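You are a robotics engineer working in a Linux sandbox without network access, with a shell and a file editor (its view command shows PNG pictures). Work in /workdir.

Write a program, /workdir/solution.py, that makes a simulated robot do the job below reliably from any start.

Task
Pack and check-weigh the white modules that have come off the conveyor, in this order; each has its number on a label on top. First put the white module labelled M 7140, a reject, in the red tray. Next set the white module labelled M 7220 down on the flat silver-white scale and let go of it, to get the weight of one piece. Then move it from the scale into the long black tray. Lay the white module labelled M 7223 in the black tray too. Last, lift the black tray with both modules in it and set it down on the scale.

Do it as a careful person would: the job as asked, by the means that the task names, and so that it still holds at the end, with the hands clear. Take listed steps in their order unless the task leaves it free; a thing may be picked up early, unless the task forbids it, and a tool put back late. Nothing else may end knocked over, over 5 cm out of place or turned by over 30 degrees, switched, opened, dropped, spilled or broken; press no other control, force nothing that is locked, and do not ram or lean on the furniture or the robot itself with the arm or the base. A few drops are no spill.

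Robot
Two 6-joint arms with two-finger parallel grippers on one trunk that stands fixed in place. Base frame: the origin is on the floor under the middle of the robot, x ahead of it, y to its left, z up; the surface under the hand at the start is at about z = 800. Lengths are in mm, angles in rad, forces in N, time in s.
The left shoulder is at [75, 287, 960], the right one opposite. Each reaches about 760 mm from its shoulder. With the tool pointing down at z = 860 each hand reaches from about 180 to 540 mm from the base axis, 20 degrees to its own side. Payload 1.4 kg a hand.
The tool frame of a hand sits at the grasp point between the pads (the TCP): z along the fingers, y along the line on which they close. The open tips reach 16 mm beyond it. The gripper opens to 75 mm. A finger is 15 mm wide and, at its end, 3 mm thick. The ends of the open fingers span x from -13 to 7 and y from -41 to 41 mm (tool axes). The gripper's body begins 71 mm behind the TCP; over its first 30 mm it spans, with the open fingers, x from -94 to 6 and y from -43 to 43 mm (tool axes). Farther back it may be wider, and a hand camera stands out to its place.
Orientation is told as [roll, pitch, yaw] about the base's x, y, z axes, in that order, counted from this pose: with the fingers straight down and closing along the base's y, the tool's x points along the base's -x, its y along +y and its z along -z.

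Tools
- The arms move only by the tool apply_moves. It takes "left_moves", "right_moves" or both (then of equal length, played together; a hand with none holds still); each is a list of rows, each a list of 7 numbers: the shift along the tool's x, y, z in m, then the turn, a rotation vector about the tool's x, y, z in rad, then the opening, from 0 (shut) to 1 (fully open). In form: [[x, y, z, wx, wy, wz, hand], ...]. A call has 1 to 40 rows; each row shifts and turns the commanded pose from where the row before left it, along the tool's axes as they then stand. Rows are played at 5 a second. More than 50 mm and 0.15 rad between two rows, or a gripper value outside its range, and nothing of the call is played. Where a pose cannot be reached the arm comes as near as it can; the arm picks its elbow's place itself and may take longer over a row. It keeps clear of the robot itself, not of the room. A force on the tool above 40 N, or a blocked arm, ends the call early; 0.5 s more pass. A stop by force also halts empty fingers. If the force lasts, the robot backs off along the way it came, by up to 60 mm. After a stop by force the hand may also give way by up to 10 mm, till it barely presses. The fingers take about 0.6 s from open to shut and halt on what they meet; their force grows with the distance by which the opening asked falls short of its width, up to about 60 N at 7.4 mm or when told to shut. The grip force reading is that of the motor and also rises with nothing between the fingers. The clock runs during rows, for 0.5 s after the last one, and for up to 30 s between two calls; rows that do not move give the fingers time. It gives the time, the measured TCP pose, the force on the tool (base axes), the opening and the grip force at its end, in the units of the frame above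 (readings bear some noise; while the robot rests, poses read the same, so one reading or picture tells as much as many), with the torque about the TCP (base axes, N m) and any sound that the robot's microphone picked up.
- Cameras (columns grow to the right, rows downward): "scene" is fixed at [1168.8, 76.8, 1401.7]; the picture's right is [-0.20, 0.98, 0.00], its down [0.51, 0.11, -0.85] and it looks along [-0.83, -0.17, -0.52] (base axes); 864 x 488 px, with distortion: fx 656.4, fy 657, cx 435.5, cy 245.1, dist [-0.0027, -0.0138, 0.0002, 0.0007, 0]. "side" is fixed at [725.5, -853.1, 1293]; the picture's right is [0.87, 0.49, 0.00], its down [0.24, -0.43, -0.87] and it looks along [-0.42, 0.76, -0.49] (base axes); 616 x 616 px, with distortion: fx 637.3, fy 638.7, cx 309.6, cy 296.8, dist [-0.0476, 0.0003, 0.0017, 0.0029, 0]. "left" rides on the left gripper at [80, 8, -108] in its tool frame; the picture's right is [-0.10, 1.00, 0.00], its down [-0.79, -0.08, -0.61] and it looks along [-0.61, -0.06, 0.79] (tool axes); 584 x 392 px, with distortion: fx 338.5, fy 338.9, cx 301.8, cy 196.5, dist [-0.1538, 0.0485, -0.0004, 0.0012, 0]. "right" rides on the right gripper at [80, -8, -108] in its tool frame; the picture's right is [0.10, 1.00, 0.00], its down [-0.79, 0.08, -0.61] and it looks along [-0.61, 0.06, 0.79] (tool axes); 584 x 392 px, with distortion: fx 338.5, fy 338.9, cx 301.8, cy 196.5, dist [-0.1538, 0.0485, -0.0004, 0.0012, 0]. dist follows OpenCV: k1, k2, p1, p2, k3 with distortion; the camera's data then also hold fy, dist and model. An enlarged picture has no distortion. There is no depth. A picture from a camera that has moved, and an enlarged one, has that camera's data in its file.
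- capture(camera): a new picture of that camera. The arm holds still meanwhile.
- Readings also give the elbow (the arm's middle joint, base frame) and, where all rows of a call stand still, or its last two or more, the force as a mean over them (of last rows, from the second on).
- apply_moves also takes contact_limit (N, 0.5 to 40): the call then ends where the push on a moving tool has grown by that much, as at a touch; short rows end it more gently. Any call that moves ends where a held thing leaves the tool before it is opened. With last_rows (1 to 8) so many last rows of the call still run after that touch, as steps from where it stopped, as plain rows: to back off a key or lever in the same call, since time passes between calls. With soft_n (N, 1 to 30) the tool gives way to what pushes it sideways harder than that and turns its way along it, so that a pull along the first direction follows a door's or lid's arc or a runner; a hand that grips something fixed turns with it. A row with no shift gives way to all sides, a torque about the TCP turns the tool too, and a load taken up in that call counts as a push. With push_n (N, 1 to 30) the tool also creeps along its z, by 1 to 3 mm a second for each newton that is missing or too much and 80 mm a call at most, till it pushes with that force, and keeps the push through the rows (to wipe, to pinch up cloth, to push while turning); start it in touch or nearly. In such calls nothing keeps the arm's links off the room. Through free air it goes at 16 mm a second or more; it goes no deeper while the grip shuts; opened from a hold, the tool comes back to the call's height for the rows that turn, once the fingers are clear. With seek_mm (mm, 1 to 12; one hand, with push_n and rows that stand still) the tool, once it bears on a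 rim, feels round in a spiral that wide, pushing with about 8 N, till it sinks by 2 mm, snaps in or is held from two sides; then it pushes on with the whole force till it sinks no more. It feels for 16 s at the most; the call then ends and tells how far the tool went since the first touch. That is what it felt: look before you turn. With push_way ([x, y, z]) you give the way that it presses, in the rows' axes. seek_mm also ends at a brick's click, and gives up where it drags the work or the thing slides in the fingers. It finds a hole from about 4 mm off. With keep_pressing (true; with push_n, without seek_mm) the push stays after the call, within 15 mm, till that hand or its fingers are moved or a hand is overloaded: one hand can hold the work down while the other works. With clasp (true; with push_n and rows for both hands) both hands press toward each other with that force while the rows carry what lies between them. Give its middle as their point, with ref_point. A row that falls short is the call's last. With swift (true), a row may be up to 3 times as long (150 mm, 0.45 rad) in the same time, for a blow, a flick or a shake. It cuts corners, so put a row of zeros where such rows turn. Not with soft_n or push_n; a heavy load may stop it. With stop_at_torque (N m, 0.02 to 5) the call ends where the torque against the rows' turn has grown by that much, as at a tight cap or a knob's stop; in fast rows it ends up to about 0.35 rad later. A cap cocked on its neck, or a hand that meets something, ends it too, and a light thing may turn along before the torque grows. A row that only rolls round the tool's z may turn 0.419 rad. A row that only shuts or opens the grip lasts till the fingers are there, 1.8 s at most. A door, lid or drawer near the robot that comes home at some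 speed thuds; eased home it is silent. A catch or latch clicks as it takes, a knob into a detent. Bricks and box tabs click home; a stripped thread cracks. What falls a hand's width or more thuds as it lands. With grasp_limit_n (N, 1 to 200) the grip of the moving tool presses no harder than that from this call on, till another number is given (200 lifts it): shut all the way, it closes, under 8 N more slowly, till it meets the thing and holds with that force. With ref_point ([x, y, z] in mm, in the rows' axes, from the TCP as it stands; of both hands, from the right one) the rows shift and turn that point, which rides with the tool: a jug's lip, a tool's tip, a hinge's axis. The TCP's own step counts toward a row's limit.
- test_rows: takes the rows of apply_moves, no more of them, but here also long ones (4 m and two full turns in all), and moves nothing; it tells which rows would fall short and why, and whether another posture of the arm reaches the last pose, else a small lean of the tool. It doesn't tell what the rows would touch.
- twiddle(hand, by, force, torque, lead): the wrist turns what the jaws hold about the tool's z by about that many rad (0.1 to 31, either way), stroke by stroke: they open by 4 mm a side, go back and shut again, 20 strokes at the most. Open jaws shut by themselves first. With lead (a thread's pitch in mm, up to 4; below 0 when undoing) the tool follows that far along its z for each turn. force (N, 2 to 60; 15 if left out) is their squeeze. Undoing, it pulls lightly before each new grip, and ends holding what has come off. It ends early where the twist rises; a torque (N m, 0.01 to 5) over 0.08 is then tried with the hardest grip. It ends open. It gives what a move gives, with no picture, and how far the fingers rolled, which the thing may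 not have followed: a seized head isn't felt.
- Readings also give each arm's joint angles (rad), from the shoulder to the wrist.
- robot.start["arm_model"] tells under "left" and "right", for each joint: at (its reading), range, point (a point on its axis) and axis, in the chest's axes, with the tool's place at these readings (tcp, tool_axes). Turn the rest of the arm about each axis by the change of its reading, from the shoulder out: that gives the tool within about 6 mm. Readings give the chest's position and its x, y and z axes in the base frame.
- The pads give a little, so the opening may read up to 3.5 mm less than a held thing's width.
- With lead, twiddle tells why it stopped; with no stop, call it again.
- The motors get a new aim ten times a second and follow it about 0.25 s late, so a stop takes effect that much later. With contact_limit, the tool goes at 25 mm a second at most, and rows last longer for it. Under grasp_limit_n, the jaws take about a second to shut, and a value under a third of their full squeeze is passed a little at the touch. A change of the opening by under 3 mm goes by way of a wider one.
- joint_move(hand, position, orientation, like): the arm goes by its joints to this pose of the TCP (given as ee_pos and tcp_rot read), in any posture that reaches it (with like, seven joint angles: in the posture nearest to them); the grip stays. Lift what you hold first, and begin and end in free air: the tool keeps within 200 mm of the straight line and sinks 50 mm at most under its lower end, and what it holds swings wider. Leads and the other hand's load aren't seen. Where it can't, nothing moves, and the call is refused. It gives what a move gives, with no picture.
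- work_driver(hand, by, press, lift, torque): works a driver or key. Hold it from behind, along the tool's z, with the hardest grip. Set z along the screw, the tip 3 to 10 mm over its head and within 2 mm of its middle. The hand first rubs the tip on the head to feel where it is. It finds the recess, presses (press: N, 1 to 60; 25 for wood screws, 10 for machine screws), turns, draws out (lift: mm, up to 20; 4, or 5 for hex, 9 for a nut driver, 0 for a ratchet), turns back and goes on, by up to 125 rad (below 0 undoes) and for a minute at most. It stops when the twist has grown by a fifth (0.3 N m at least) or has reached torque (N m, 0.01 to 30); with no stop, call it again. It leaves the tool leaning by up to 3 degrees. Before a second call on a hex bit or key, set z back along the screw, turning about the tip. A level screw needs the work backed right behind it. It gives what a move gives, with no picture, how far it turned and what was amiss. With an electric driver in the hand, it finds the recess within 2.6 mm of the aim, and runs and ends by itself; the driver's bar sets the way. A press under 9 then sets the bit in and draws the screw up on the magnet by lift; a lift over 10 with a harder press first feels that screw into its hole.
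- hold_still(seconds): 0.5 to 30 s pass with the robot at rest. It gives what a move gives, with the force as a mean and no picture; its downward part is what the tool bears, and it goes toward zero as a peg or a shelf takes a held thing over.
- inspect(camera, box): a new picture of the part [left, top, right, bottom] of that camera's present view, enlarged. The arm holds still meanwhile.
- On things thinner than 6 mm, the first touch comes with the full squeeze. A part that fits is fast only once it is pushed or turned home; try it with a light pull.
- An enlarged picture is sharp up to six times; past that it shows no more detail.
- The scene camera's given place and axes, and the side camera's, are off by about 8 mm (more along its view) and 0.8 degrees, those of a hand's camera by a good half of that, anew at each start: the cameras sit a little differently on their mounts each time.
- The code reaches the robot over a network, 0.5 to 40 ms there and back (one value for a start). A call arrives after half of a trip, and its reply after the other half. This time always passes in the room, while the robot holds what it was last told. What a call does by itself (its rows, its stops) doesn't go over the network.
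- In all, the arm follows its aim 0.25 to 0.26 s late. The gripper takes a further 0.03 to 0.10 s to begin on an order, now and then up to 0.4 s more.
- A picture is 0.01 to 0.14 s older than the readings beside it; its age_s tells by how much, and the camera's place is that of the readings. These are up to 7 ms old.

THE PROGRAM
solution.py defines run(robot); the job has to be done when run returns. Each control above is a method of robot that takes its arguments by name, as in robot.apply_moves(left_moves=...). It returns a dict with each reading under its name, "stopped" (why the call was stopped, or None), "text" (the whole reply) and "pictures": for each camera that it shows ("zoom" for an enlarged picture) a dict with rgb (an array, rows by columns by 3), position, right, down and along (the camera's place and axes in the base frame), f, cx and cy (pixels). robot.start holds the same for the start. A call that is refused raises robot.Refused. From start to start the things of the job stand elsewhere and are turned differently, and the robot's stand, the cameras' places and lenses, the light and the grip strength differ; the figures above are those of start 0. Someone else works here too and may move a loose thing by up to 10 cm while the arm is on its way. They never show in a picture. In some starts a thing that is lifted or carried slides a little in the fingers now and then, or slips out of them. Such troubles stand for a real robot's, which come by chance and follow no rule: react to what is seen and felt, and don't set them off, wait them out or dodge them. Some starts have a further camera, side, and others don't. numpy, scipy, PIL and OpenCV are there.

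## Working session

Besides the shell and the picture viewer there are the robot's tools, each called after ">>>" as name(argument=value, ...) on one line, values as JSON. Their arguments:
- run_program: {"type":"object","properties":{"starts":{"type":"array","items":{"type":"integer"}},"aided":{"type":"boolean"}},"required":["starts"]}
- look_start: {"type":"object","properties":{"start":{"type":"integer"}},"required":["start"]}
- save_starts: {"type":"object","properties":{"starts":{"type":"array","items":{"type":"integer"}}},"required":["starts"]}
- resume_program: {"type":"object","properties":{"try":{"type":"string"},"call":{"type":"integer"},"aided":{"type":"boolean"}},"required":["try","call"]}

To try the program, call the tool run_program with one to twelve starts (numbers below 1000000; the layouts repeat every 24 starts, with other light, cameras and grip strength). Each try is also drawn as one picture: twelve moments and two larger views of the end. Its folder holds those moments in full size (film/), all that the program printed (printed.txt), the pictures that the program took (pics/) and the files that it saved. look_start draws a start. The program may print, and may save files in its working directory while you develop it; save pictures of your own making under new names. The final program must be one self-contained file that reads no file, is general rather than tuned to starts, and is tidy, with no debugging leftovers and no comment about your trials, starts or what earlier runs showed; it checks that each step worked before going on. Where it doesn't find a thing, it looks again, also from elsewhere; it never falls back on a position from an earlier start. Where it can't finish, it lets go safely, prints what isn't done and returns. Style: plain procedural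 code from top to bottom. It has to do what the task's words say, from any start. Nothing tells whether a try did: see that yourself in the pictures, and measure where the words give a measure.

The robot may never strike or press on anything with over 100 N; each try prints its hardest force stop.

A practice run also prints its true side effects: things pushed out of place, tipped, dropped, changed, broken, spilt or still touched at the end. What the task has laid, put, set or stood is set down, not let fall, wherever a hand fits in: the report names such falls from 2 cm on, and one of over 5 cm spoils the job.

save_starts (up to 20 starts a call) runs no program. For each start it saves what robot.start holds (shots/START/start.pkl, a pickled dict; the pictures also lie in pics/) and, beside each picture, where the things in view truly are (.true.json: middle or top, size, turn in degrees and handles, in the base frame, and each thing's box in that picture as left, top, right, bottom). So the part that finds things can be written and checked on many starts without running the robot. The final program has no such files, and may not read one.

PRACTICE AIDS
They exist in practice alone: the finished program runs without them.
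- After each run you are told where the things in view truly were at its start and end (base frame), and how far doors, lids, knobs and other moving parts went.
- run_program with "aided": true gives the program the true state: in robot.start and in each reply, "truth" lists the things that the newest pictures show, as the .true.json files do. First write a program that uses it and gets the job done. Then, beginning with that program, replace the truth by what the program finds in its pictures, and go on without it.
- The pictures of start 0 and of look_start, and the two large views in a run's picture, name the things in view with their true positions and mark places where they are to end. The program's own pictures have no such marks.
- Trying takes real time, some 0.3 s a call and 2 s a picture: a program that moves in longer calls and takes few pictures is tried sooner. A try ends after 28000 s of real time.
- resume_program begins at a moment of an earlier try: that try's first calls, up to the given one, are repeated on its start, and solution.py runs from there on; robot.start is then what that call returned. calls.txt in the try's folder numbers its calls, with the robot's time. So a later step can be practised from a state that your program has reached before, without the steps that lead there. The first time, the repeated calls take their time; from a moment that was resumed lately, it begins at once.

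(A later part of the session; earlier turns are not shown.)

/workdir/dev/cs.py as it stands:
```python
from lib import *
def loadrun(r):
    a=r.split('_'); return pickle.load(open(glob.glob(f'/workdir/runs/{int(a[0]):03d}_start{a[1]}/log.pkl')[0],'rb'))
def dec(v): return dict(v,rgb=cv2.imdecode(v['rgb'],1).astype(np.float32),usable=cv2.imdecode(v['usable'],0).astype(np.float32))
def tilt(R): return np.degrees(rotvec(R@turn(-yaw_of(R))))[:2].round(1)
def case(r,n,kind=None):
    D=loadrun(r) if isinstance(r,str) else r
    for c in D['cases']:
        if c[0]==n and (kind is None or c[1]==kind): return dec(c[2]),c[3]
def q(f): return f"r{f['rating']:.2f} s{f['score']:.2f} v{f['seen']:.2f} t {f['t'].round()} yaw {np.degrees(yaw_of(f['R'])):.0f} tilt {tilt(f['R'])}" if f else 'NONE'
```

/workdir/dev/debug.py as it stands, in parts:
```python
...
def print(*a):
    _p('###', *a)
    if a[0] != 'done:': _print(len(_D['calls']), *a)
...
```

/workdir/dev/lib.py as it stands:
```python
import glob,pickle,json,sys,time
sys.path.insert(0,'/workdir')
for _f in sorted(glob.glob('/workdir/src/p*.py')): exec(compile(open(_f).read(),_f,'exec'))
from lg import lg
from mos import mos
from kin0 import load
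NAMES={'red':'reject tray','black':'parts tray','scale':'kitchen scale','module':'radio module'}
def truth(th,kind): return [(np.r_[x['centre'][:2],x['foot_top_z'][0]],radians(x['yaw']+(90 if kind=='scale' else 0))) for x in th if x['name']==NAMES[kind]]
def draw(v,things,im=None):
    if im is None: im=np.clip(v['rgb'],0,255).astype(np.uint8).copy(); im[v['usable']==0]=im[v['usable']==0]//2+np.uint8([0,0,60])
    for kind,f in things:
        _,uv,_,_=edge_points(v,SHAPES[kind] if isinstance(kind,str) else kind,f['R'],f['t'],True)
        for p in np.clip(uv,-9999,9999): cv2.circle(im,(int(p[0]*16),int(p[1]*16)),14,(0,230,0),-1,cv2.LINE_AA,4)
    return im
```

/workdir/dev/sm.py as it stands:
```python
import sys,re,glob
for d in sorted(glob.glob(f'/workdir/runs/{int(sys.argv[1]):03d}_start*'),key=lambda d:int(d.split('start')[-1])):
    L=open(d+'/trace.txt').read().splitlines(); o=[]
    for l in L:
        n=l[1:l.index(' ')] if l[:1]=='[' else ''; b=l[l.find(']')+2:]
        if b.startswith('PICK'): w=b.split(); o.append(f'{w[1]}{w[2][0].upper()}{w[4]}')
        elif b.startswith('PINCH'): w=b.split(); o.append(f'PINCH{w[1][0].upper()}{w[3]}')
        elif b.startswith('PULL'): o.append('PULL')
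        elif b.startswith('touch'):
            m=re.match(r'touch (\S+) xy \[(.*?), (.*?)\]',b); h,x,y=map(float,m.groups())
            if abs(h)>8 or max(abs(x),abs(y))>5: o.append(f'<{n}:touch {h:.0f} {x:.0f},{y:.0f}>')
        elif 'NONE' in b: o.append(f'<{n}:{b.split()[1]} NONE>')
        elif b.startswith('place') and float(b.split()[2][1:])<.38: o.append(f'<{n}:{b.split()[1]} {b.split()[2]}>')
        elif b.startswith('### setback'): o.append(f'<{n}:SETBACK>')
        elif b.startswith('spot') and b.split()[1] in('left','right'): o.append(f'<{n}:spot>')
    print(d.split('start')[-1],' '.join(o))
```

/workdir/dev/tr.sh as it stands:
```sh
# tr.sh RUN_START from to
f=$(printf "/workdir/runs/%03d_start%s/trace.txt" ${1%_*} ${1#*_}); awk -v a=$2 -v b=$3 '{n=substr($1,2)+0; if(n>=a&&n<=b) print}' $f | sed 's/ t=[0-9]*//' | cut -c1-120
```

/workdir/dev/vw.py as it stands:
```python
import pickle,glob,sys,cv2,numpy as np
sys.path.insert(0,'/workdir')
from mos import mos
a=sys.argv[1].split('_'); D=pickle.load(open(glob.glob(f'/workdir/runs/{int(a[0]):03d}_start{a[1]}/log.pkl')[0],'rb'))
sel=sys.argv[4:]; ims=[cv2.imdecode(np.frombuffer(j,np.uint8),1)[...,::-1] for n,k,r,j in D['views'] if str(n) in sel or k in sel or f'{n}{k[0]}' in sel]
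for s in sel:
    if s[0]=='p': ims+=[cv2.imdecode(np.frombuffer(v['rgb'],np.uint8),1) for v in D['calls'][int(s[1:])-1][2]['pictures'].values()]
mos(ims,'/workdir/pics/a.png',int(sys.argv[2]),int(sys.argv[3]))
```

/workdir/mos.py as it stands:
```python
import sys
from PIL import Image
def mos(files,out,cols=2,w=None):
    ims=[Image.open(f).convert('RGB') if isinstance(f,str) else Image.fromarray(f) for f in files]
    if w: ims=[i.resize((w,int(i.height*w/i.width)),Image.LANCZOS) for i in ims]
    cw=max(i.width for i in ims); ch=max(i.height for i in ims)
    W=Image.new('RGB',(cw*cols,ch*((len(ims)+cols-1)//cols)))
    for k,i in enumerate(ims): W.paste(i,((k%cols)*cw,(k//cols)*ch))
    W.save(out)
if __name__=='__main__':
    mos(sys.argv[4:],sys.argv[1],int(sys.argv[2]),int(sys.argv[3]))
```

>>> run_program(starts=[12,15,17,18,0,20,22,3], aided=true)

```text
start 12: the program ran to its end; ended at 367 s after 238 calls; force stops 0; side effects: none; picture: runs/013_start12/film.png
truly, at the start (base frame, mm): radio module middle [404.0, -252.0, 815.0], turned 160.0 degrees; red reject tray top [559.0, -187.0, 804.0], turned 94.0 degrees; radio module middle [401.0, 115.0, 815.0], turned 146.0 degrees; kitchen scale pan top [498.0, 362.0, 818.0], turned -90.0 degrees; black parts tray top [580.0, 62.0, 804.0], turned -90.0 degrees; radio module middle [430.0, 12.0, 815.0], turned 0.0 degrees; parts tray middle [580.0, 62.0, 811.0], turned -90.0 degrees; kitchen scale tare button middle [394.0, 307.0, 819.0], slid to -0.0 (shut 0.0, open 2.0); kitchen scale middle [480.0, 362.0, 809.0], turned -90.0 degrees; reject tray middle [559.0, -187.0, 812.0], turned 94.0 degrees; belt direction switch middle [678.0, 300.0, 886.0], turned to -25.0 degrees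 (shut -25.0, open 25.0)
truly, at the end (base frame, mm): radio module middle [561.0, -191.0, 819.0], turned -176.0 degrees; red reject tray top [559.0, -191.0, 804.0], turned 94.0 degrees; radio module middle [502.0, 431.0, 837.0], turned -179.0 degrees; kitchen scale pan top [498.0, 362.0, 818.0], turned -90.0 degrees; black parts tray top [511.0, 358.0, 822.0], turned -90.0 degrees; radio module middle [514.0, 282.0, 837.0], turned 0.0 degrees; parts tray middle [511.0, 358.0, 829.0], turned -90.0 degrees; kitchen scale tare button middle [394.0, 307.0, 819.0], slid to -0.0 (shut 0.0, open 2.0); kitchen scale middle [480.0, 362.0, 809.0], turned -90.0 degrees; reject tray middle [559.0, -191.0, 812.0], turned 94.0 degrees; belt direction switch middle [678.0, 300.0, 886.0], turned to -25.0 degrees (shut -25.0, open 25.0)
truly, parts that move: kitchen scale tare button slides from 0 (shut) to 2 (open) mm: -0 at the start, -0 to -0 on the way, -0 at the end; belt direction switch turns from -25 (shut) to 25 (open) degrees: -25 at the start, -25 to -25 on the way, -25 at the end; firmware button slides from 0 (shut) to 4 (open) mm: -0 at the start, -0 to -0 on the way, -0 at the end; belt stop button slides from 0 (shut) to 4 (open) mm: -0 at the start, -0 to -0 on the way, -0 at the end; belt start button slides from 0 (shut) to 4 (open) mm: -0 at the start, -0 to -0 on the way, -0 at the end; main switch turns from 0 (shut) to 90 (open) degrees: 90 at the start, 90 to 90 on the way, 90 at the end; shuttle switch turns from -25 (shut) to 25 (open) degrees: -25 at the start, -25 to -25 on the way, -25 at the end; reset button slides from 0 (shut) to 4 (open) mm: -0 at the start, -0 to -0 on the way, -0 at the end
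63 setback: module M 7220 was not where it had been
238 END t 367.2 cpu 46

start 15: the program ran to its end; ended at 391 s after 246 calls; force stops 0; side effects: none; picture: runs/013_start15/film.png
truly, at the start (base frame, mm): radio module middle [365.0, -324.0, 815.0], turned -6.0 degrees; red reject tray top [504.0, -350.0, 804.0], turned 177.0 degrees; radio module middle [378.0, 70.0, 815.0], turned -82.0 degrees; kitchen scale pan top [448.0, 224.0, 818.0], turned -90.0 degrees; black parts tray top [533.0, -107.0, 805.0], turned -99.0 degrees; radio module middle [378.0, -87.0, 815.0], turned 59.0 degrees; parts tray middle [533.0, -107.0, 812.0], turned -99.0 degrees; kitchen scale tare button middle [344.0, 169.0, 819.0], slid to -0.0 (shut 0.0, open 2.0); reject tray middle [504.0, -350.0, 812.0], turned 177.0 degrees; kitchen scale middle [430.0, 224.0, 809.0], turned -90.0 degrees; firmware button middle [635.0, -395.0, 833.0], slid to -0.0 (shut 0.0, open 4.0)
truly, at the end (base frame, mm): radio module middle [498.0, -350.0, 819.0], turned -3.0 degrees; red reject tray top [504.0, -351.0, 804.0], turned 177.0 degrees; radio module middle [454.0, 300.0, 837.0], turned 0.0 degrees; kitchen scale pan top [448.0, 224.0, 818.0], turned -90.0 degrees; black parts tray top [457.0, 224.0, 822.0], turned -90.0 degrees; radio module middle [453.0, 147.0, 837.0], turned -1.0 degrees; parts tray middle [457.0, 224.0, 829.0], turned -90.0 degrees; kitchen scale tare button middle [344.0, 169.0, 819.0], slid to -0.0 (shut 0.0, open 2.0); kitchen scale middle [430.0, 224.0, 809.0], turned -90.0 degrees; reject tray middle [504.0, -351.0, 812.0], turned 177.0 degrees; belt direction switch middle [628.0, 300.0, 886.0], turned to -25.0 degrees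 (shut -25.0, open 25.0); belt stop button middle [640.0, 360.0, 868.0], slid to -0.0 (shut 0.0, open 4.0); belt start button middle [640.0, 415.0, 868.0], slid to -0.0 (shut 0.0, open 4.0); firmware button middle [635.0, -395.0, 833.0], slid to -0.0 (shut 0.0, open 4.0); main switch middle [645.0, 485.0, 874.0], turned to 90.0 degrees (shut 0.0, open 90.0)
truly, parts that move: kitchen scale tare button slides from 0 (shut) to 2 (open) mm: -0 at the start, -0 to -0 on the way, -0 at the end; firmware button slides from 0 (shut) to 4 (open) mm: -0 at the start, -0 to -0 on the way, -0 at the end; belt direction switch turns from -25 (shut) to 25 (open) degrees: -25 at the start, -25 to -25 on the way, -25 at the end; belt stop button slides from 0 (shut) to 4 (open) mm: -0 at the start, -0 to -0 on the way, -0 at the end; belt start button slides from 0 (shut) to 4 (open) mm: -0 at the start, -0 to -0 on the way, -0 at the end; main switch turns from 0 (shut) to 90 (open) degrees: 90 at the start, 90 to 90 on the way, 90 at the end; test button slides from 0 (shut) to 4 (open) mm: -0 at the start, -0 to -0 on the way, -0 at the end; shuttle switch turns from -25 (shut) to 25 (open) degrees: -25 at the start, -25 to -25 on the way, -25 at the end
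147 setback: module M 7223 was not where it had been
246 END t 390.7 cpu 45

start 17: the program ran to its end; ended at 385 s after 232 calls; force stops 0; side effects: none; picture: runs/013_start17/film.png
truly, at the start (base frame, mm): radio module middle [335.0, -200.0, 815.0], turned -80.0 degrees; red reject tray top [472.0, -377.0, 804.0], turned -31.0 degrees; radio module middle [339.0, 90.0, 815.0], turned -55.0 degrees; kitchen scale pan top [448.0, 291.0, 818.0], turned -90.0 degrees; black parts tray top [577.0, 7.0, 804.0], turned 79.0 degrees; radio module middle [388.0, -39.0, 815.0], turned 82.0 degrees; parts tray middle [577.0, 7.0, 811.0], turned 79.0 degrees; kitchen scale tare button middle [344.0, 236.0, 819.0], slid to -0.0 (shut 0.0, open 2.0); kitchen scale middle [430.0, 291.0, 809.0], turned -90.0 degrees; reject tray middle [472.0, -377.0, 812.0], turned -31.0 degrees; belt direction switch middle [628.0, 300.0, 886.0], turned to -25.0 degrees (shut -25.0, open 25.0); belt stop button middle [640.0, 360.0, 868.0], slid to -0.0 (shut 0.0, open 4.0); shuttle switch middle [703.0, 300.0, 886.0], turned to -25.0 degrees (shut -25.0, open 25.0)
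truly, at the end (base frame, mm): radio module middle [467.0, -378.0, 819.0], turned -31.0 degrees; red reject tray top [472.0, -377.0, 804.0], turned -31.0 degrees; radio module middle [459.0, 364.0, 837.0], turned 1.0 degrees; kitchen scale pan top [448.0, 291.0, 818.0], turned -90.0 degrees; black parts tray top [464.0, 288.0, 822.0], turned 91.0 degrees; radio module middle [462.0, 210.0, 837.0], turned 1.0 degrees; parts tray middle [464.0, 288.0, 829.0], turned 91.0 degrees; kitchen scale tare button middle [344.0, 236.0, 819.0], slid to -0.0 (shut 0.0, open 2.0); kitchen scale middle [430.0, 291.0, 809.0], turned -90.0 degrees; reject tray middle [472.0, -377.0, 812.0], turned -31.0 degrees; belt direction switch middle [628.0, 300.0, 886.0], turned to -25.0 degrees (shut -25.0, open 25.0); belt stop button middle [640.0, 360.0, 868.0], slid to -0.0 (shut 0.0, open 4.0); belt start button middle [640.0, 415.0, 868.0], slid to -0.0 (shut 0.0, open 4.0); main switch middle [645.0, 485.0, 874.0], turned to 90.0 degrees (shut 0.0, open 90.0); firmware button middle [635.0, -395.0, 833.0], slid to -0.0 (shut 0.0, open 4.0)
truly, parts that move: kitchen scale tare button slides from 0 (shut) to 2 (open) mm: -0 at the start, -0 to -0 on the way, -0 at the end; belt direction switch turns from -25 (shut) to 25 (open) degrees: -25 at the start, -25 to -25 on the way, -25 at the end; belt stop button slides from 0 (shut) to 4 (open) mm: -0 at the start, -0 to -0 on the way, -0 at the end; shuttle switch turns from -25 (shut) to 25 (open) degrees: -25 at the start, -25 to -25 on the way, -25 at the end; belt start button slides from 0 (shut) to 4 (open) mm: -0 at the start, -0 to -0 on the way, -0 at the end; main switch turns from 0 (shut) to 90 (open) degrees: 90 at the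 start, 90 to 90 on the way, 90 at the end; firmware button slides from 0 (shut) to 4 (open) mm: -0 at the start, -0 to -0 on the way, -0 at the end; test button slides from 0 (shut) to 4 (open) mm: -0 at the start, -0 to -0 on the way, -0 at the end
22 setback: module M 7140 was not where it had been
232 END t 385.0 cpu 43

start 18: the program ran to its end; ended at 341 s after 227 calls; force stops 0; side effects: none; picture: runs/013_start18/film.png
truly, at the start (base frame, mm): radio module middle [427.0, -131.0, 815.0], turned -2.0 degrees; red reject tray top [560.0, -155.0, 804.0], turned -90.0 degrees; radio module middle [419.0, 208.0, 815.0], turned -139.0 degrees; kitchen scale pan top [498.0, 405.0, 818.0], turned -90.0 degrees; black parts tray top [580.0, 105.0, 804.0], turned -90.0 degrees; radio module middle [444.0, 51.0, 815.0], turned -65.0 degrees; parts tray middle [580.0, 105.0, 811.0], turned -90.0 degrees; kitchen scale tare button middle [394.0, 350.0, 819.0], slid to -0.0 (shut 0.0, open 2.0); kitchen scale middle [480.0, 405.0, 809.0], turned -90.0 degrees; reject tray middle [560.0, -155.0, 812.0], turned -90.0 degrees; belt direction switch middle [678.0, 300.0, 886.0], turned to -25.0 degrees (shut -25.0, open 25.0); firmware button middle [685.0, -395.0, 833.0], slid to -0.0 (shut 0.0, open 4.0)
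truly, at the end (base frame, mm): radio module middle [557.0, -157.0, 819.0], turned -1.0 degrees; red reject tray top [560.0, -155.0, 804.0], turned -90.0 degrees; radio module middle [500.0, 480.0, 837.0], turned -179.0 degrees; kitchen scale pan top [498.0, 405.0, 818.0], turned -90.0 degrees; black parts tray top [505.0, 406.0, 822.0], turned -90.0 degrees; radio module middle [510.0, 318.0, 837.0], turned 1.0 degrees; parts tray middle [505.0, 406.0, 829.0], turned -90.0 degrees; kitchen scale tare button middle [394.0, 350.0, 819.0], slid to -0.0 (shut 0.0, open 2.0); kitchen scale middle [480.0, 405.0, 809.0], turned -90.0 degrees; reject tray middle [560.0, -155.0, 812.0], turned -90.0 degrees; belt direction switch middle [678.0, 300.0, 886.0], turned to -25.0 degrees (shut -25.0, open 25.0)
truly, parts that move: kitchen scale tare button slides from 0 (shut) to 2 (open) mm: -0 at the start, -0 to -0 on the way, -0 at the end; belt direction switch turns from -25 (shut) to 25 (open) degrees: -25 at the start, -25 to -25 on the way, -25 at the end; firmware button slides from 0 (shut) to 4 (open) mm: -0 at the start, -0 to -0 on the way, -0 at the end; belt start button slides from 0 (shut) to 4 (open) mm: -0 at the start, -0 to -0 on the way, -0 at the end; belt stop button slides from 0 (shut) to 4 (open) mm: -0 at the start, -0 to -0 on the way, -0 at the end; main switch turns from 0 (shut) to 90 (open) degrees: 90 at the start, 90 to 90 on the way, 90 at the end; belt speed dial turns from 0 (shut) to 180 (open) degrees: 90 at the start, 90 to 90 on the way, 90 at the end; reset button slides from 0 (shut) to 4 (open) mm: -0 at the start, -0 to -0 on the way, -0 at the end
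227 END t 341.5 cpu 41

start 0: the program ran to its end; ended at 342 s after 212 calls; force stops 0; side effects: none; picture: runs/013_start0/film.png
truly, at the start (base frame, mm): radio module middle [376.0, -161.0, 815.0], turned 169.0 degrees; red reject tray top [434.0, -403.0, 804.0], turned -54.0 degrees; radio module middle [405.0, 103.0, 815.0], turned -121.0 degrees; kitchen scale pan top [448.0, 264.0, 818.0], turned -90.0 degrees; black parts tray top [566.0, -34.0, 804.0], turned 100.0 degrees; radio module middle [390.0, -38.0, 815.0], turned 158.0 degrees; parts tray middle [566.0, -34.0, 811.0], turned 100.0 degrees; kitchen scale tare button middle [344.0, 209.0, 819.0], slid to -0.0 (shut 0.0, open 2.0); kitchen scale middle [430.0, 264.0, 809.0], turned -90.0 degrees; reject tray middle [434.0, -403.0, 812.0], turned -54.0 degrees; firmware button middle [635.0, -345.0, 833.0], slid to -0.0 (shut 0.0, open 4.0)
truly, at the end (base frame, mm): radio module middle [431.0, -404.0, 819.0], turned 126.0 degrees; red reject tray top [434.0, -403.0, 804.0], turned -54.0 degrees; radio module middle [450.0, 343.0, 837.0], turned -179.0 degrees; kitchen scale pan top [448.0, 264.0, 818.0], turned -90.0 degrees; black parts tray top [462.0, 264.0, 822.0], turned 90.0 degrees; radio module middle [455.0, 195.0, 837.0], turned -179.0 degrees; parts tray middle [462.0, 264.0, 829.0], turned 90.0 degrees; kitchen scale tare button middle [344.0, 209.0, 819.0], slid to -0.0 (shut 0.0, open 2.0); reject tray middle [434.0, -403.0, 812.0], turned -54.0 degrees; kitchen scale middle [430.0, 264.0, 809.0], turned -90.0 degrees; belt direction switch middle [628.0, 350.0, 886.0], turned to -25.0 degrees (shut -25.0, open 25.0); belt stop button middle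 [640.0, 410.0, 868.0], slid to -0.0 (shut 0.0, open 4.0); firmware button middle [635.0, -345.0, 833.0], slid to -0.0 (shut 0.0, open 4.0); belt start button middle [640.0, 465.0, 868.0], slid to -0.0 (shut 0.0, open 4.0); main switch middle [645.0, 535.0, 874.0], turned to 90.0 degrees (shut 0.0, open 90.0)
truly, parts that move: kitchen scale tare button slides from 0 (shut) to 2 (open) mm: -0 at the start, -0 to -0 on the way, -0 at the end; firmware button slides from 0 (shut) to 4 (open) mm: -0 at the start, -0 to -0 on the way, -0 at the end; belt direction switch turns from -25 (shut) to 25 (open) degrees: -25 at the start, -25 to -25 on the way, -25 at the end; belt stop button slides from 0 (shut) to 4 (open) mm: -0 at the start, -0 to -0 on the way, -0 at the end; belt start button slides from 0 (shut) to 4 (open) mm: -0 at the start, -0 to -0 on the way, -0 at the end; main switch turns from 0 (shut) to 90 (open) degrees: 90 at the start, 90 to 90 on the way, 90 at the end; test button slides from 0 (shut) to 4 (open) mm: -0 at the start, -0 to -0 on the way, -0 at the end; shuttle switch turns from -25 (shut) to 25 (open) degrees: -25 at the start, -25 to -25 on the way, -25 at the end
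212 END t 341.6 cpu 41

start 20: the program ran to its end; ended at 396 s after 241 calls; force stops 0; side effects: none; picture: runs/013_start20/film.png
truly, at the start (base frame, mm): radio module middle [408.0, -325.0, 815.0], turned 17.0 degrees; red reject tray top [560.0, -324.0, 804.0], turned -90.0 degrees; radio module middle [387.0, 44.0, 815.0], turned -86.0 degrees; kitchen scale pan top [498.0, 236.0, 818.0], turned -90.0 degrees; black parts tray top [580.0, -64.0, 804.0], turned -90.0 degrees; radio module middle [444.0, -82.0, 815.0], turned 56.0 degrees; parts tray middle [580.0, -64.0, 811.0], turned -90.0 degrees; kitchen scale tare button middle [394.0, 181.0, 819.0], slid to -0.0 (shut 0.0, open 2.0); kitchen scale middle [480.0, 236.0, 809.0], turned -90.0 degrees; reject tray middle [560.0, -324.0, 812.0], turned -90.0 degrees
truly, at the end (base frame, mm): radio module middle [559.0, -323.0, 819.0], turned -1.0 degrees; red reject tray top [560.0, -324.0, 804.0], turned -90.0 degrees; radio module middle [509.0, 312.0, 837.0], turned 0.0 degrees; kitchen scale pan top [498.0, 236.0, 818.0], turned -90.0 degrees; black parts tray top [510.0, 236.0, 822.0], turned -90.0 degrees; radio module middle [503.0, 158.0, 837.0], turned 0.0 degrees; parts tray middle [510.0, 236.0, 829.0], turned -90.0 degrees; kitchen scale tare button middle [394.0, 181.0, 819.0], slid to -0.0 (shut 0.0, open 2.0); kitchen scale middle [480.0, 236.0, 809.0], turned -90.0 degrees; reject tray middle [560.0, -324.0, 812.0], turned -90.0 degrees; belt direction switch middle [678.0, 300.0, 886.0], turned to -25.0 degrees (shut -25.0, open 25.0)
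truly, parts that move: kitchen scale tare button slides from 0 (shut) to 2 (open) mm: -0 at the start, -0 to -0 on the way, -0 at the end; belt direction switch turns from -25 (shut) to 25 (open) degrees: -25 at the start, -25 to -25 on the way, -25 at the end; firmware button slides from 0 (shut) to 4 (open) mm: -0 at the start, -0 to -0 on the way, -0 at the end; test button slides from 0 (shut) to 4 (open) mm: -0 at the start, -0 to -0 on the way, -0 at the end; belt stop button slides from 0 (shut) to 4 (open) mm: -0 at the start, -0 to -0 on the way, -0 at the end; belt start button slides from 0 (shut) to 4 (open) mm: -0 at the start, -0 to -0 on the way, -0 at the end; shuttle switch turns from -25 (shut) to 25 (open) degrees: -25 at the start, -25 to -25 on the way, -25 at the end; main switch turns from 0 (shut) to 90 (open) degrees: 90 at the start, 90 to 90 on the way, 90 at the end
241 END t 396.2 cpu 41

start 22: the program ran to its end; ended at 399 s after 241 calls; force stops 2, the hardest at 40 N; side effects: none; picture: runs/013_start22/film.png
truly, at the start (base frame, mm): radio module middle [377.0, -190.0, 815.0], turned 121.0 degrees; red reject tray top [535.0, -194.0, 804.0], turned 177.0 degrees; radio module middle [393.0, 149.0, 815.0], turned 6.0 degrees; kitchen scale pan top [448.0, 356.0, 818.0], turned -90.0 degrees; black parts tray top [530.0, 56.0, 804.0], turned -90.0 degrees; radio module middle [390.0, 11.0, 815.0], turned 107.0 degrees; parts tray middle [530.0, 56.0, 811.0], turned -90.0 degrees; kitchen scale tare button middle [344.0, 301.0, 819.0], slid to -0.0 (shut 0.0, open 2.0); kitchen scale middle [430.0, 356.0, 809.0], turned -90.0 degrees; belt direction switch middle [628.0, 250.0, 886.0], turned to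 -25.0 degrees (shut -25.0, open 25.0); firmware button middle [635.0, -445.0, 833.0], slid to -0.0 (shut 0.0, open 4.0); belt stop button middle [640.0, 310.0, 868.0], slid to -0.0 (shut 0.0, open 4.0); reject tray middle [535.0, -194.0, 812.0], turned 177.0 degrees; belt start button middle [640.0, 365.0, 868.0], slid to -0.0 (shut 0.0, open 4.0); shuttle switch middle [703.0, 250.0, 886.0], turned to -25.0 degrees (shut -25.0, open 25.0)
truly, at the end (base frame, mm): radio module middle [533.0, -194.0, 819.0], turned 178.0 degrees; red reject tray top [535.0, -194.0, 804.0], turned 177.0 degrees; radio module middle [443.0, 446.0, 837.0], turned 1.0 degrees; kitchen scale pan top [448.0, 356.0, 818.0], turned -90.0 degrees; black parts tray top [458.0, 370.0, 822.0], turned -89.0 degrees; radio module middle [447.0, 292.0, 837.0], turned 3.0 degrees; parts tray middle [458.0, 370.0, 829.0], turned -89.0 degrees; kitchen scale tare button middle [344.0, 301.0, 819.0], slid to -0.0 (shut 0.0, open 2.0); kitchen scale middle [430.0, 356.0, 809.0], turned -90.0 degrees; reject tray middle [535.0, -194.0, 812.0], turned 177.0 degrees; belt start button middle [640.0, 365.0, 868.0], slid to -0.0 (shut 0.0, open 4.0); belt direction switch middle [628.0, 250.0, 886.0], turned to -25.0 degrees (shut -25.0, open 25.0); belt stop button middle [640.0, 310.0, 868.0], slid to -0.0 (shut 0.0, open 4.0); main switch middle [645.0, 435.0, 874.0], turned to 90.0 degrees (shut 0.0, open 90.0); firmware button middle [635.0, -445.0, 833.0], slid to -0.0 (shut 0.0, open 4.0)
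truly, parts that move: kitchen scale tare button slides from 0 (shut) to 2 (open) mm: -0 at the start, -0 to -0 on the way, -0 at the end; belt direction switch turns from -25 (shut) to 25 (open) degrees: -25 at the start, -25 to -25 on the way, -25 at the end; firmware button slides from 0 (shut) to 4 (open) mm: -0 at the start, -0 to -0 on the way, -0 at the end; belt stop button slides from 0 (shut) to 4 (open) mm: -0 at the start, -0 to -0 on the way, -0 at the end; belt start button slides from 0 (shut) to 4 (open) mm: -0 at the start, -0 to -0 on the way, -0 at the end; shuttle switch turns from -25 (shut) to 25 (open) degrees: -25 at the start, -25 to -25 on the way, -25 at the end; main switch turns from 0 (shut) to 90 (open) degrees: 90 at the start, 90 to 90 on the way, 90 at the end; reset button slides from 0 (shut) to 4 (open) mm: -0 at the start, -0 to -0 on the way, -0 at the end
135 setback: stopped in row 3 (left hand): the force on the tool passed its limit at 40 N (the readings are from after the stop); the commanded pose is now the measured one
241 END t 399.0 cpu 46

start 3: the program ran to its end; ended at 488 s after 307 calls; force stops 0; side effects: none; picture: runs/013_start3/film.png
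truly, at the start (base frame, mm): radio module middle [441.0, -256.0, 815.0], turned -109.0 degrees; red reject tray top [608.0, -273.0, 804.0], turned -94.0 degrees; radio module middle [488.0, 122.0, 815.0], turned 16.0 degrees; kitchen scale pan top [548.0, 305.0, 818.0], turned -90.0 degrees; black parts tray top [630.0, 5.0, 804.0], turned -90.0 degrees; radio module middle [494.0, -76.0, 815.0], turned -16.0 degrees; parts tray middle [630.0, 5.0, 811.0], turned -90.0 degrees; kitchen scale tare button middle [444.0, 250.0, 819.0], slid to -0.0 (shut 0.0, open 2.0); kitchen scale middle [530.0, 305.0, 809.0], turned -90.0 degrees
truly, at the end (base frame, mm): radio module middle [601.0, -271.0, 819.0], turned 176.0 degrees; red reject tray top [608.0, -273.0, 804.0], turned -94.0 degrees; radio module middle [556.0, 376.0, 837.0], turned 0.0 degrees; kitchen scale pan top [548.0, 305.0, 818.0], turned -90.0 degrees; black parts tray top [560.0, 301.0, 822.0], turned -90.0 degrees; radio module middle [547.0, 222.0, 837.0], turned 0.0 degrees; parts tray middle [560.0, 301.0, 829.0], turned -90.0 degrees; kitchen scale tare button middle [444.0, 250.0, 819.0], slid to -0.0 (shut 0.0, open 2.0); kitchen scale middle [530.0, 305.0, 809.0], turned -90.0 degrees; reject tray middle [608.0, -273.0, 812.0], turned -94.0 degrees
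truly, parts that move: kitchen scale tare button slides from 0 (shut) to 2 (open) mm: -0 at the start, -0 to -0 on the way, -0 at the end; firmware button slides from 0 (shut) to 4 (open) mm: -0 at the start, -0 to -0 on the way, -0 at the end; test button slides from 0 (shut) to 4 (open) mm: -0 at the start, -0 to -0 on the way, -0 at the end; belt direction switch turns from -25 (shut) to 25 (open) degrees: -25 at the start, -25 to -25 on the way, -25 at the end; belt stop button slides from 0 (shut) to 4 (open) mm: -0 at the start, -0 to -0 on the way, -0 at the end; belt start button slides from 0 (shut) to 4 (open) mm: -0 at the start, -0 to -0 on the way, -0 at the end; shuttle switch turns from -25 (shut) to 25 (open) degrees: -25 at the start, -25 to -25 on the way, -25 at the end; main switch turns from 0 (shut) to 90 (open) degrees: 90 at the start, 90 to 90 on the way, 90 at the end
74 setback: stopped in row 7 (left hand): the held thing left the tool; the commanded pose is now the measured one
132 setback: stopped in row 1 (left hand): the held thing left the tool; the commanded pose is now the measured one
189 setback: stopped in row 7 (right hand): the held thing left the tool; the commanded pose is now the measured one
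307 END t 488.0 cpu 58
```

```bash
cd /workdir/dev; python3 sm.py 13; sh tr.sh 13_22 108 160; python3 - <<'E'
from cs import *
D=loadrun('13_22')
for i in range(126,142):
    n,k,r=D['calls'][i]; print(i+1,n,len(k.get('left_moves',[])),r.get('left_ee_pos'),r.get('left_tcp_rot'),r.get('left_contact_force'),r.get('left_grip_width'),(r.get('stopped') or '')[:50])
E
```

```text
0 7140R0 7220L0 7220L25 7223R25 <143:black r0.32> <146:black r0.35> PINCHL17 <197:touch 8 10,3>
3 7140R25 7220L10 <74:SETBACK> 7220L10 7220L40 <132:SETBACK> 7220L40 <154:black r0.30> 7223R35 <189:SETBACK> 7223R35 <215:black r0.26> <224:touch 9 5,1> PULL <246:touch -8 1,0> PINCHL17 <289:touch 0 6,0>
12 7140R20 <44:touch -8 8,1> 7220L5 <58:7220 NONE> <63:SETBACK> 7220L5 7220L25 <142:touch -12 5,-1> 7223R35 <166:black r0.35> <169:black r0.37> PINCHL12 <205:touch -15 0,-1> <222:touch 3 9,4>
15 7140R5 <44:touch -8 -1,-1> 7220L0 7220L30 <127:touch -2 6,-4> 7223R10 <142:7223 NONE> <147:SETBACK> 7223R10 PINCHL26 <196:black r0.33> <201:black r0.34>
17 7140R0 <18:7140 NONE> <22:SETBACK> 7140R0 7220L0 7220L25 7223R25 PINCHL12 <199:touch -9 0,-1> <217:touch 5 11,4>
18 7140R20 <41:touch 9 3,2> 7220L10 7220L25 7223L35 <153:black r0.25> <168:touch 4 8,-5> PINCHL12
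20 7140R15 <28:red r0.30> <31:red r0.30> <48:touch -19 5,1> 7220L5 7220L30 7223R25 <144:black NONE> PULL PINCHL21 <223:touch 1 7,0>
22 7140R10 <52:touch -8 3,1> 7220L0 7220L10 <135:SETBACK> 7223R25 <172:black r0.24> PINCHL12 <225:touch 6 7,4>
[109] hold 7220 61.4 tool in thing [0.1, 1.3, 23.6]
[113] seat [1.0, 0.4, 23.5] lean 9.6 w 61.4 z 873.2
[117] seat [1.4, 0.3, 23.9] lean 9.1 w 61.4 z 882.4
[117] place black r0.44 s0.56 v0.43 tilt [0.2, 0.1] shift [1, 1, -2]
[117]    -> black [530, 50, 807] 92 err [0, -6, 7]
[121] seat [1.8, 0.2, 26.0] lean 6.8 w 61.4 z 877.7
[121] place black r0.54 s0.62 v0.39 tilt [0.2, 0.1] shift [4, 2, 1]
[121]    -> black [534, 52, 808] 92 err [4, -4, 8]
[130] touch -5.6 xy [0, 0] F [-6.7, 2.1, -0.1]
[130]    -> 7220 [531, 127, 807] 2 err [2, -5, 3]
[134] module 7220 r0.74 s0.79 v0.80 tilt [0.7, -0.1]
[134]    -> 7220 [538, 123, 814] 2 err [9, -9, 10]
[134] place black r0.59 s0.67 v0.44 tilt [0.2, -0.2] shift [9, -3, 4]
[134]    -> black [543, 49, 811] 91 err [13, -7, 11]
[134] ### done: lay M 7220 in the black tray
[135] ### setback: stopped in row 3 (left hand): the force on the tool passed its limit at 40 N (the readings are from a
[140] place black r0.61 s0.66 v0.75 tilt [0.7, -2.0] shift [-10, 13, -1]
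[140]    -> black [528, 60, 806] 90 err [-2, 4, 6]
[144] place black r0.54 s0.61 v0.83 tilt [-1.0, -0.5] shift [-3, -14, -2]
[144]    -> black [525, 48, 804] 92 err [-5, -8, 4]
[148] place black r0.58 s0.65 v0.77 tilt [0.6, -0.4] shift [4, 12, 2]
[148]    -> black [528, 58, 804] 90 err [-2, 2, 4]
[148] PICK 7223 right lean 25 [0, 0, 22]
[151] module 7223 r0.77 s0.77 v1.00 tilt [-1.1, 1.1]
[151]    -> 7223 [388, 16, 800] 108 err [-2, 5, 0]
[154] module 7223 r0.80 s0.80 v1.00 tilt [0.1, -0.0]
[154]    -> 7223 [388, 17, 799] 108 err [-2, 6, -1]
[157] module 7223 r0.76 s0.76 v1.00 tilt [0.3, -0.1]
[157]    -> 7223 [388, 19, 799] 108 err [-2, 8, -1]
[160] module 7223 r0.75 s0.75 v1.00 tilt [0.1, -0.1]
[160]    -> 7223 [387, 19, 799] 108 err [-3, 8, -1]
127 apply_moves 2 [533.4, 126.9, 833.5] [-0.038, -0.159, 0.035] [10.2, -3.9, 4.3] 61.4 
128 apply_moves 2 [533.5, 126.8, 833.2] [-0.04, -0.162, 0.035] [11.1, -3.8, 3.0] 61.4 
129 apply_moves 2 [533.8, 126.9, 832.5] [-0.04, -0.164, 0.035] [9.7, -3.3, 4.7] 61.4 
130 apply_moves 2 [533.3, 127.1, 833.1] [-0.04, -0.166, 0.035] [-6.7, 2.1, -0.1] 61.4 
131 apply_moves 4 [534.5, 126.7, 833.5] [-0.043, -0.168, 0.037] [-7.0, 2.1, -1.1] 75.0 
132 apply_moves 11 [568.0, 112.9, 933.8] [-0.122, -0.363, 0.052] [-7.7, 1.6, -3.8] 75.0 
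133 hold_still 0 [558.1, 117.6, 895.3] [-0.084, -0.272, 0.042] [-9.4, 2.8, -6.0] 75.0 stopped (left hand): the force on the tool passed 
134 capture 0 None None None None 
135 apply_moves 24 [558.0, 118.6, 891.7] [-0.082, -0.269, 0.044] [-3.1, 0.9, -1.3] 75.0 stopped in row 3 (left hand): the force on the too
136 apply_moves 3 [560.7, 116.6, 899.4] [-0.089, -0.288, 0.044] [3.5, -0.3, 0.2] 75.0 
137 apply_moves 24 [261.0, 380.6, 1023.0] [-0.037, -0.034, 0.003] [3.1, -0.9, 2.2] 75.0 
138 apply_moves 0 [260.9, 380.6, 1023.0] [-0.037, -0.034, 0.003] [2.4, -0.3, 1.8] 75.0 
139 hold_still 0 [260.8, 380.6, 1023.0] [-0.037, -0.034, 0.003] [2.7, -0.1, 0.6] 75.0 
140 capture 0 None None None None 
141 apply_moves 0 [260.6, 380.6, 1022.9] [-0.037, -0.034, 0.003] [2.6, 0.2, 0.5] 75.0 
142 apply_moves 23 [421.0, -15.7, 933.9] [-0.05, -0.489, 0.01] [-3.6, 4.8, -2.4] 75.0 
```

```bash
cd /workdir/dev; sh tr.sh 13_3 66 84; sh tr.sh 13_3 124 142; sh tr.sh 13_3 180 200
```

```text
[68] module 7220 r0.83 s0.83 v1.00 tilt [-0.0, -0.2]
[68]    -> 7220 [489, 123, 798] 11 err [1, 1, -2]
[71] module 7220 r0.83 s0.83 v1.00 tilt [0.1, 0.2]
[71]    -> 7220 [488, 123, 798] 11 err [0, 1, -2]
[73] hold 7220 61.6 tool in thing [0.4, -2.2, 25.6]
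[74] ### setback: stopped in row 7 (left hand): the held thing left the tool; the commanded pose is now the measured one
[75]    -> 7220 [487, 124, 818] 11 err [2, 3, 18]
[80] place scale r0.74 s0.79 v0.82 tilt [0.4, -1.2] shift [3, 5, 3]
[80]    -> scale [534, 295, 796] -5 err [4, -10, -4]
[80] PICK 7220 left lean 10 [0, 0, 22]
[83] module 7220 r0.82 s0.86 v0.82 tilt [-0.3, 0.9]
[83]    -> 7220 [485, 120, 798] 10 err [0, -1, -2]
[125] module 7220 r0.63 s0.63 v1.00 tilt [-0.0, 0.1]
[125]    -> 7220 [553, 304, 816] -4 err [4, -2, -2]
[127] hold 7220 61.7 tool in thing [-3.7, 0.3, 19.2]
[131] seat [6.3, -1.5, 15.7] lean 48.4 w 0.0 z 870.9
[132] ### setback: stopped in row 1 (left hand): the held thing left the tool; the commanded pose is now the measured on
[133]    -> 7220 [542, 307, 818] -4 err [-10, 3, 0]
[138] place black r0.56 s0.69 v0.91 tilt [0.4, -0.2] shift [0, 1, 0]
[138]    -> black [621, -5, 802] 86 err [-9, -10, 2]
[138] PICK 7220 left lean 40 [0, 0, 22]
[141] module 7220 r0.60 s0.60 v1.00 tilt [0.1, -0.2]
[141]    -> 7220 [556, 299, 817] -4 err [4, -5, -1]
[180] module 7223 r0.79 s0.79 v1.00 tilt [-0.1, 1.0]
[180]    -> 7223 [499, -72, 800] -11 err [5, 4, 0]
[183] module 7223 r0.74 s0.74 v1.00 tilt [0.3, -0.3]
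[183]    -> 7223 [499, -75, 800] -11 err [5, 1, 0]
[186] module 7223 r0.75 s0.75 v1.00 tilt [-0.1, -0.1]
[186]    -> 7223 [499, -76, 799] -11 err [5, 0, -1]
[188] hold 7223 61.5 tool in thing [-27.9, 1.4, 26.8]
[189] ### setback: stopped in row 7 (right hand): the held thing left the tool; the commanded pose is now the measured o
[190]    -> 7223 [497, -76, 818] -11 err [3, 1, 18]
[196] place black r0.57 s0.71 v0.75 tilt [0.1, -1.2] shift [4, -2, 3]
[196]    -> black [622, 12, 803] 95 err [-8, 7, 3]
[196] PICK 7223 right lean 35 [-30, 0, 22]
[199] module 7223 r0.77 s0.77 v1.00 tilt [-0.5, 1.1]
[199]    -> 7223 [500, -74, 800] -12 err [6, 3, 0]
```

```bash
cd /workdir/dev; python3 - <<'E'
from cs import *
D=loadrun('13_22')
print(D['start']['arm_model']['left']['range'])
for i in list(range(112,123))+list(range(129,138)):
    n,k,r=D['calls'][i]
    if n!='capture': print(i+1,n,r.get('t'),r.get('left_ee_pos'),r.get('left_joint angles'),r.get('left_elbow'),r.get('left_moment'))
print(np.array(D['calls'][131][1]['left_moves']).round(4))
print(D['calls'][132][2]['stopped'])
E
python3 vw.py 13_22 3 600 121 134; ls ../runs/013_start22 ../runs/013_start22/film; sed -n 128,138p ../runs/013_start22/calls.txt | cut -c1-250
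```

```text
[[-2.58309, 3.01942], [-1.53589, 2.05949], [0.0, 0.0], [0.03491, 3.05433], [-1.53589, 1.53589], [0.03491, 3.10669], [-2.05949, 2.05949]]
114 apply_moves 172.7 [486.7, 125.5, 891.9] [0.374, 0.709, 0.0, 1.201, 0.991, 1.634, 0.393] [240.8, 232.3, 1157.5] [-0.1, -0.02, -0.04]
115 apply_moves 173.6 [484.8, 123.8, 882.6] [0.377, 0.73, 0.0, 1.201, 0.991, 1.632, 0.41] [244.4, 230.0, 1157.7] [0.05, 0.02, -0.05]
116 hold_still 175.3 [484.7, 123.8, 882.4] [0.377, 0.73, 0.0, 1.201, 0.991, 1.632, 0.41] [244.4, 230.0, 1157.7] [0.0, 0.02, 0.0]
118 apply_moves 177.7 [528.6, 122.6, 875.7] [0.346, 0.993, 0.0, 0.754, 1.192, 1.614, 0.367] [286.5, 218.4, 1106.2] [0.02, -0.1, 0.0]
119 apply_moves 178.4 [529.2, 125.8, 877.6] [0.337, 0.993, 0.0, 0.749, 1.199, 1.609, 0.365] [285.2, 218.3, 1104.3] [0.01, -0.06, 0.05]
120 hold_still 180.1 [529.2, 125.9, 877.7] [0.337, 0.993, 0.0, 0.749, 1.199, 1.609, 0.365] [287.6, 222.0, 1103.8] [0.02, -0.07, 0.03]
122 apply_moves 181.5 [532.6, 127.1, 870.7] [0.326, 1.063, 0.0, 0.644, 1.258, 1.588, 0.356] [298.1, 216.6, 1088.1] [0.05, -0.12, 0.06]
123 apply_moves 183.2 [533.4, 126.6, 845.6] [0.326, 1.082, 0.0, 0.707, 1.189, 1.59, 0.356] [301.4, 219.3, 1085.4] [0.02, -0.01, -0.01]
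130 apply_moves 189.6 [533.3, 127.1, 833.1] [0.326, 1.07, 0.0, 0.777, 1.124, 1.592, 0.356] [299.7, 221.0, 1086.9] [0.03, -0.02, 0.01]
131 apply_moves 191.1 [534.5, 126.7, 833.5] [0.326, 1.073, 0.0, 0.771, 1.124, 1.588, 0.356] [299.1, 217.3, 1087.5] [0.05, -0.06, 0.02]
132 apply_moves 193.8 [568.0, 112.9, 933.8] [0.33, 1.101, 0.0, 0.332, 1.326, 1.588, 0.356] [303.4, 218.8, 1076.8] [-0.47, -1.35, -0.03]
133 hold_still 195.2 [558.1, 117.6, 895.3] [0.328, 1.129, 0.0, 0.421, 1.307, 1.59, 0.356] [303.9, 215.3, 1070.4] [-0.07, -0.25, 0.0]
135 apply_moves 197.3 [558.0, 118.6, 891.7] [0.326, 1.131, 0.0, 0.433, 1.299, 1.59, 0.356] [304.6, 216.5, 1072.5] [0.0, -0.03, 0.01]
136 apply_moves 198.4 [560.7, 116.6, 899.4] [0.328, 1.126, 0.0, 0.414, 1.302, 1.59, 0.356] [301.5, 216.4, 1075.5] [-0.01, -0.06, -0.01]
137 apply_moves 203.9 [261.0, 380.6, 1023.0] [-0.347, -0.061, 0.0, 1.707, 1.473, 1.525, -0.344] [61.5, 303.5, 1221.4] [0.02, -0.03, 0.02]
138 apply_moves 208.8 [260.9, 380.6, 1023.0] [-0.347, -0.061, 0.0, 1.709, 1.473, 1.525, -0.344] [61.5, 303.5, 1221.4] [0.01, -0.03, 0.03]
[[-2.00e-04 -2.00e-04 -3.80e-03  0.00e+00  0.00e+00  0.00e+00  1.00e+00]
 [-5.00e-04 -4.00e-04 -1.00e-02  0.00e+00  0.00e+00  0.00e+00  1.00e+00]
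 [-6.00e-04 -5.00e-04 -1.23e-02  0.00e+00  0.00e+00  0.00e+00  1.00e+00]
 [-5.00e-04 -4.00e-04 -1.00e-02  0.00e+00  0.00e+00  0.00e+00  1.00e+00]
 [-2.00e-04 -2.00e-04 -3.80e-03  0.00e+00  0.00e+00  0.00e+00  1.00e+00]
 [-2.00e-04 -1.00e-04 -3.30e-03  0.00e+00  0.00e+00  0.00e+00  1.00e+00]
 [-5.00e-04 -4.00e-04 -9.10e-03  0.00e+00  0.00e+00  0.00e+00  1.00e+00]
 [-6.00e-04 -5.00e-04 -1.25e-02  0.00e+00  0.00e+00  0.00e+00  1.00e+00]
 [-6.00e-04 -5.00e-04 -1.25e-02  0.00e+00  0.00e+00  0.00e+00  1.00e+00]
 [-5.00e-04 -4.00e-04 -9.10e-03  0.00e+00  0.00e+00  0.00e+00  1.00e+00]
 [-2.00e-04 -1.00e-04 -3.30e-03  0.00e+00  0.00e+00  0.00e+00  1.00e+00]]
stopped (left hand): the force on the tool passed its limit at 40 N (the readings are from after the stop); the commanded pose is now the measured one
../runs/013_start22:
calls.txt
film
film.png
log.pkl
pics
printed.txt
solution.py
trace.txt

../runs/013_start22/film:
00_0s.png
01_21s.png
02_39s.png
03_67s.png
04_98s.png
05_115s.png
06_143s.png
07_173s.png
08_222s.png
09_278s.png
10_326s.png
11_399s.png
128 187.8 s apply_moves
129 188.7 s apply_moves
130 189.6 s apply_moves
131 191.1 s apply_moves
132 193.8 s apply_moves
133 195.2 s hold_still
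134 195.2 s capture
135 197.3 s apply_moves
136 198.4 s apply_moves
137 203.9 s apply_moves
138 208.8 s apply_moves
```

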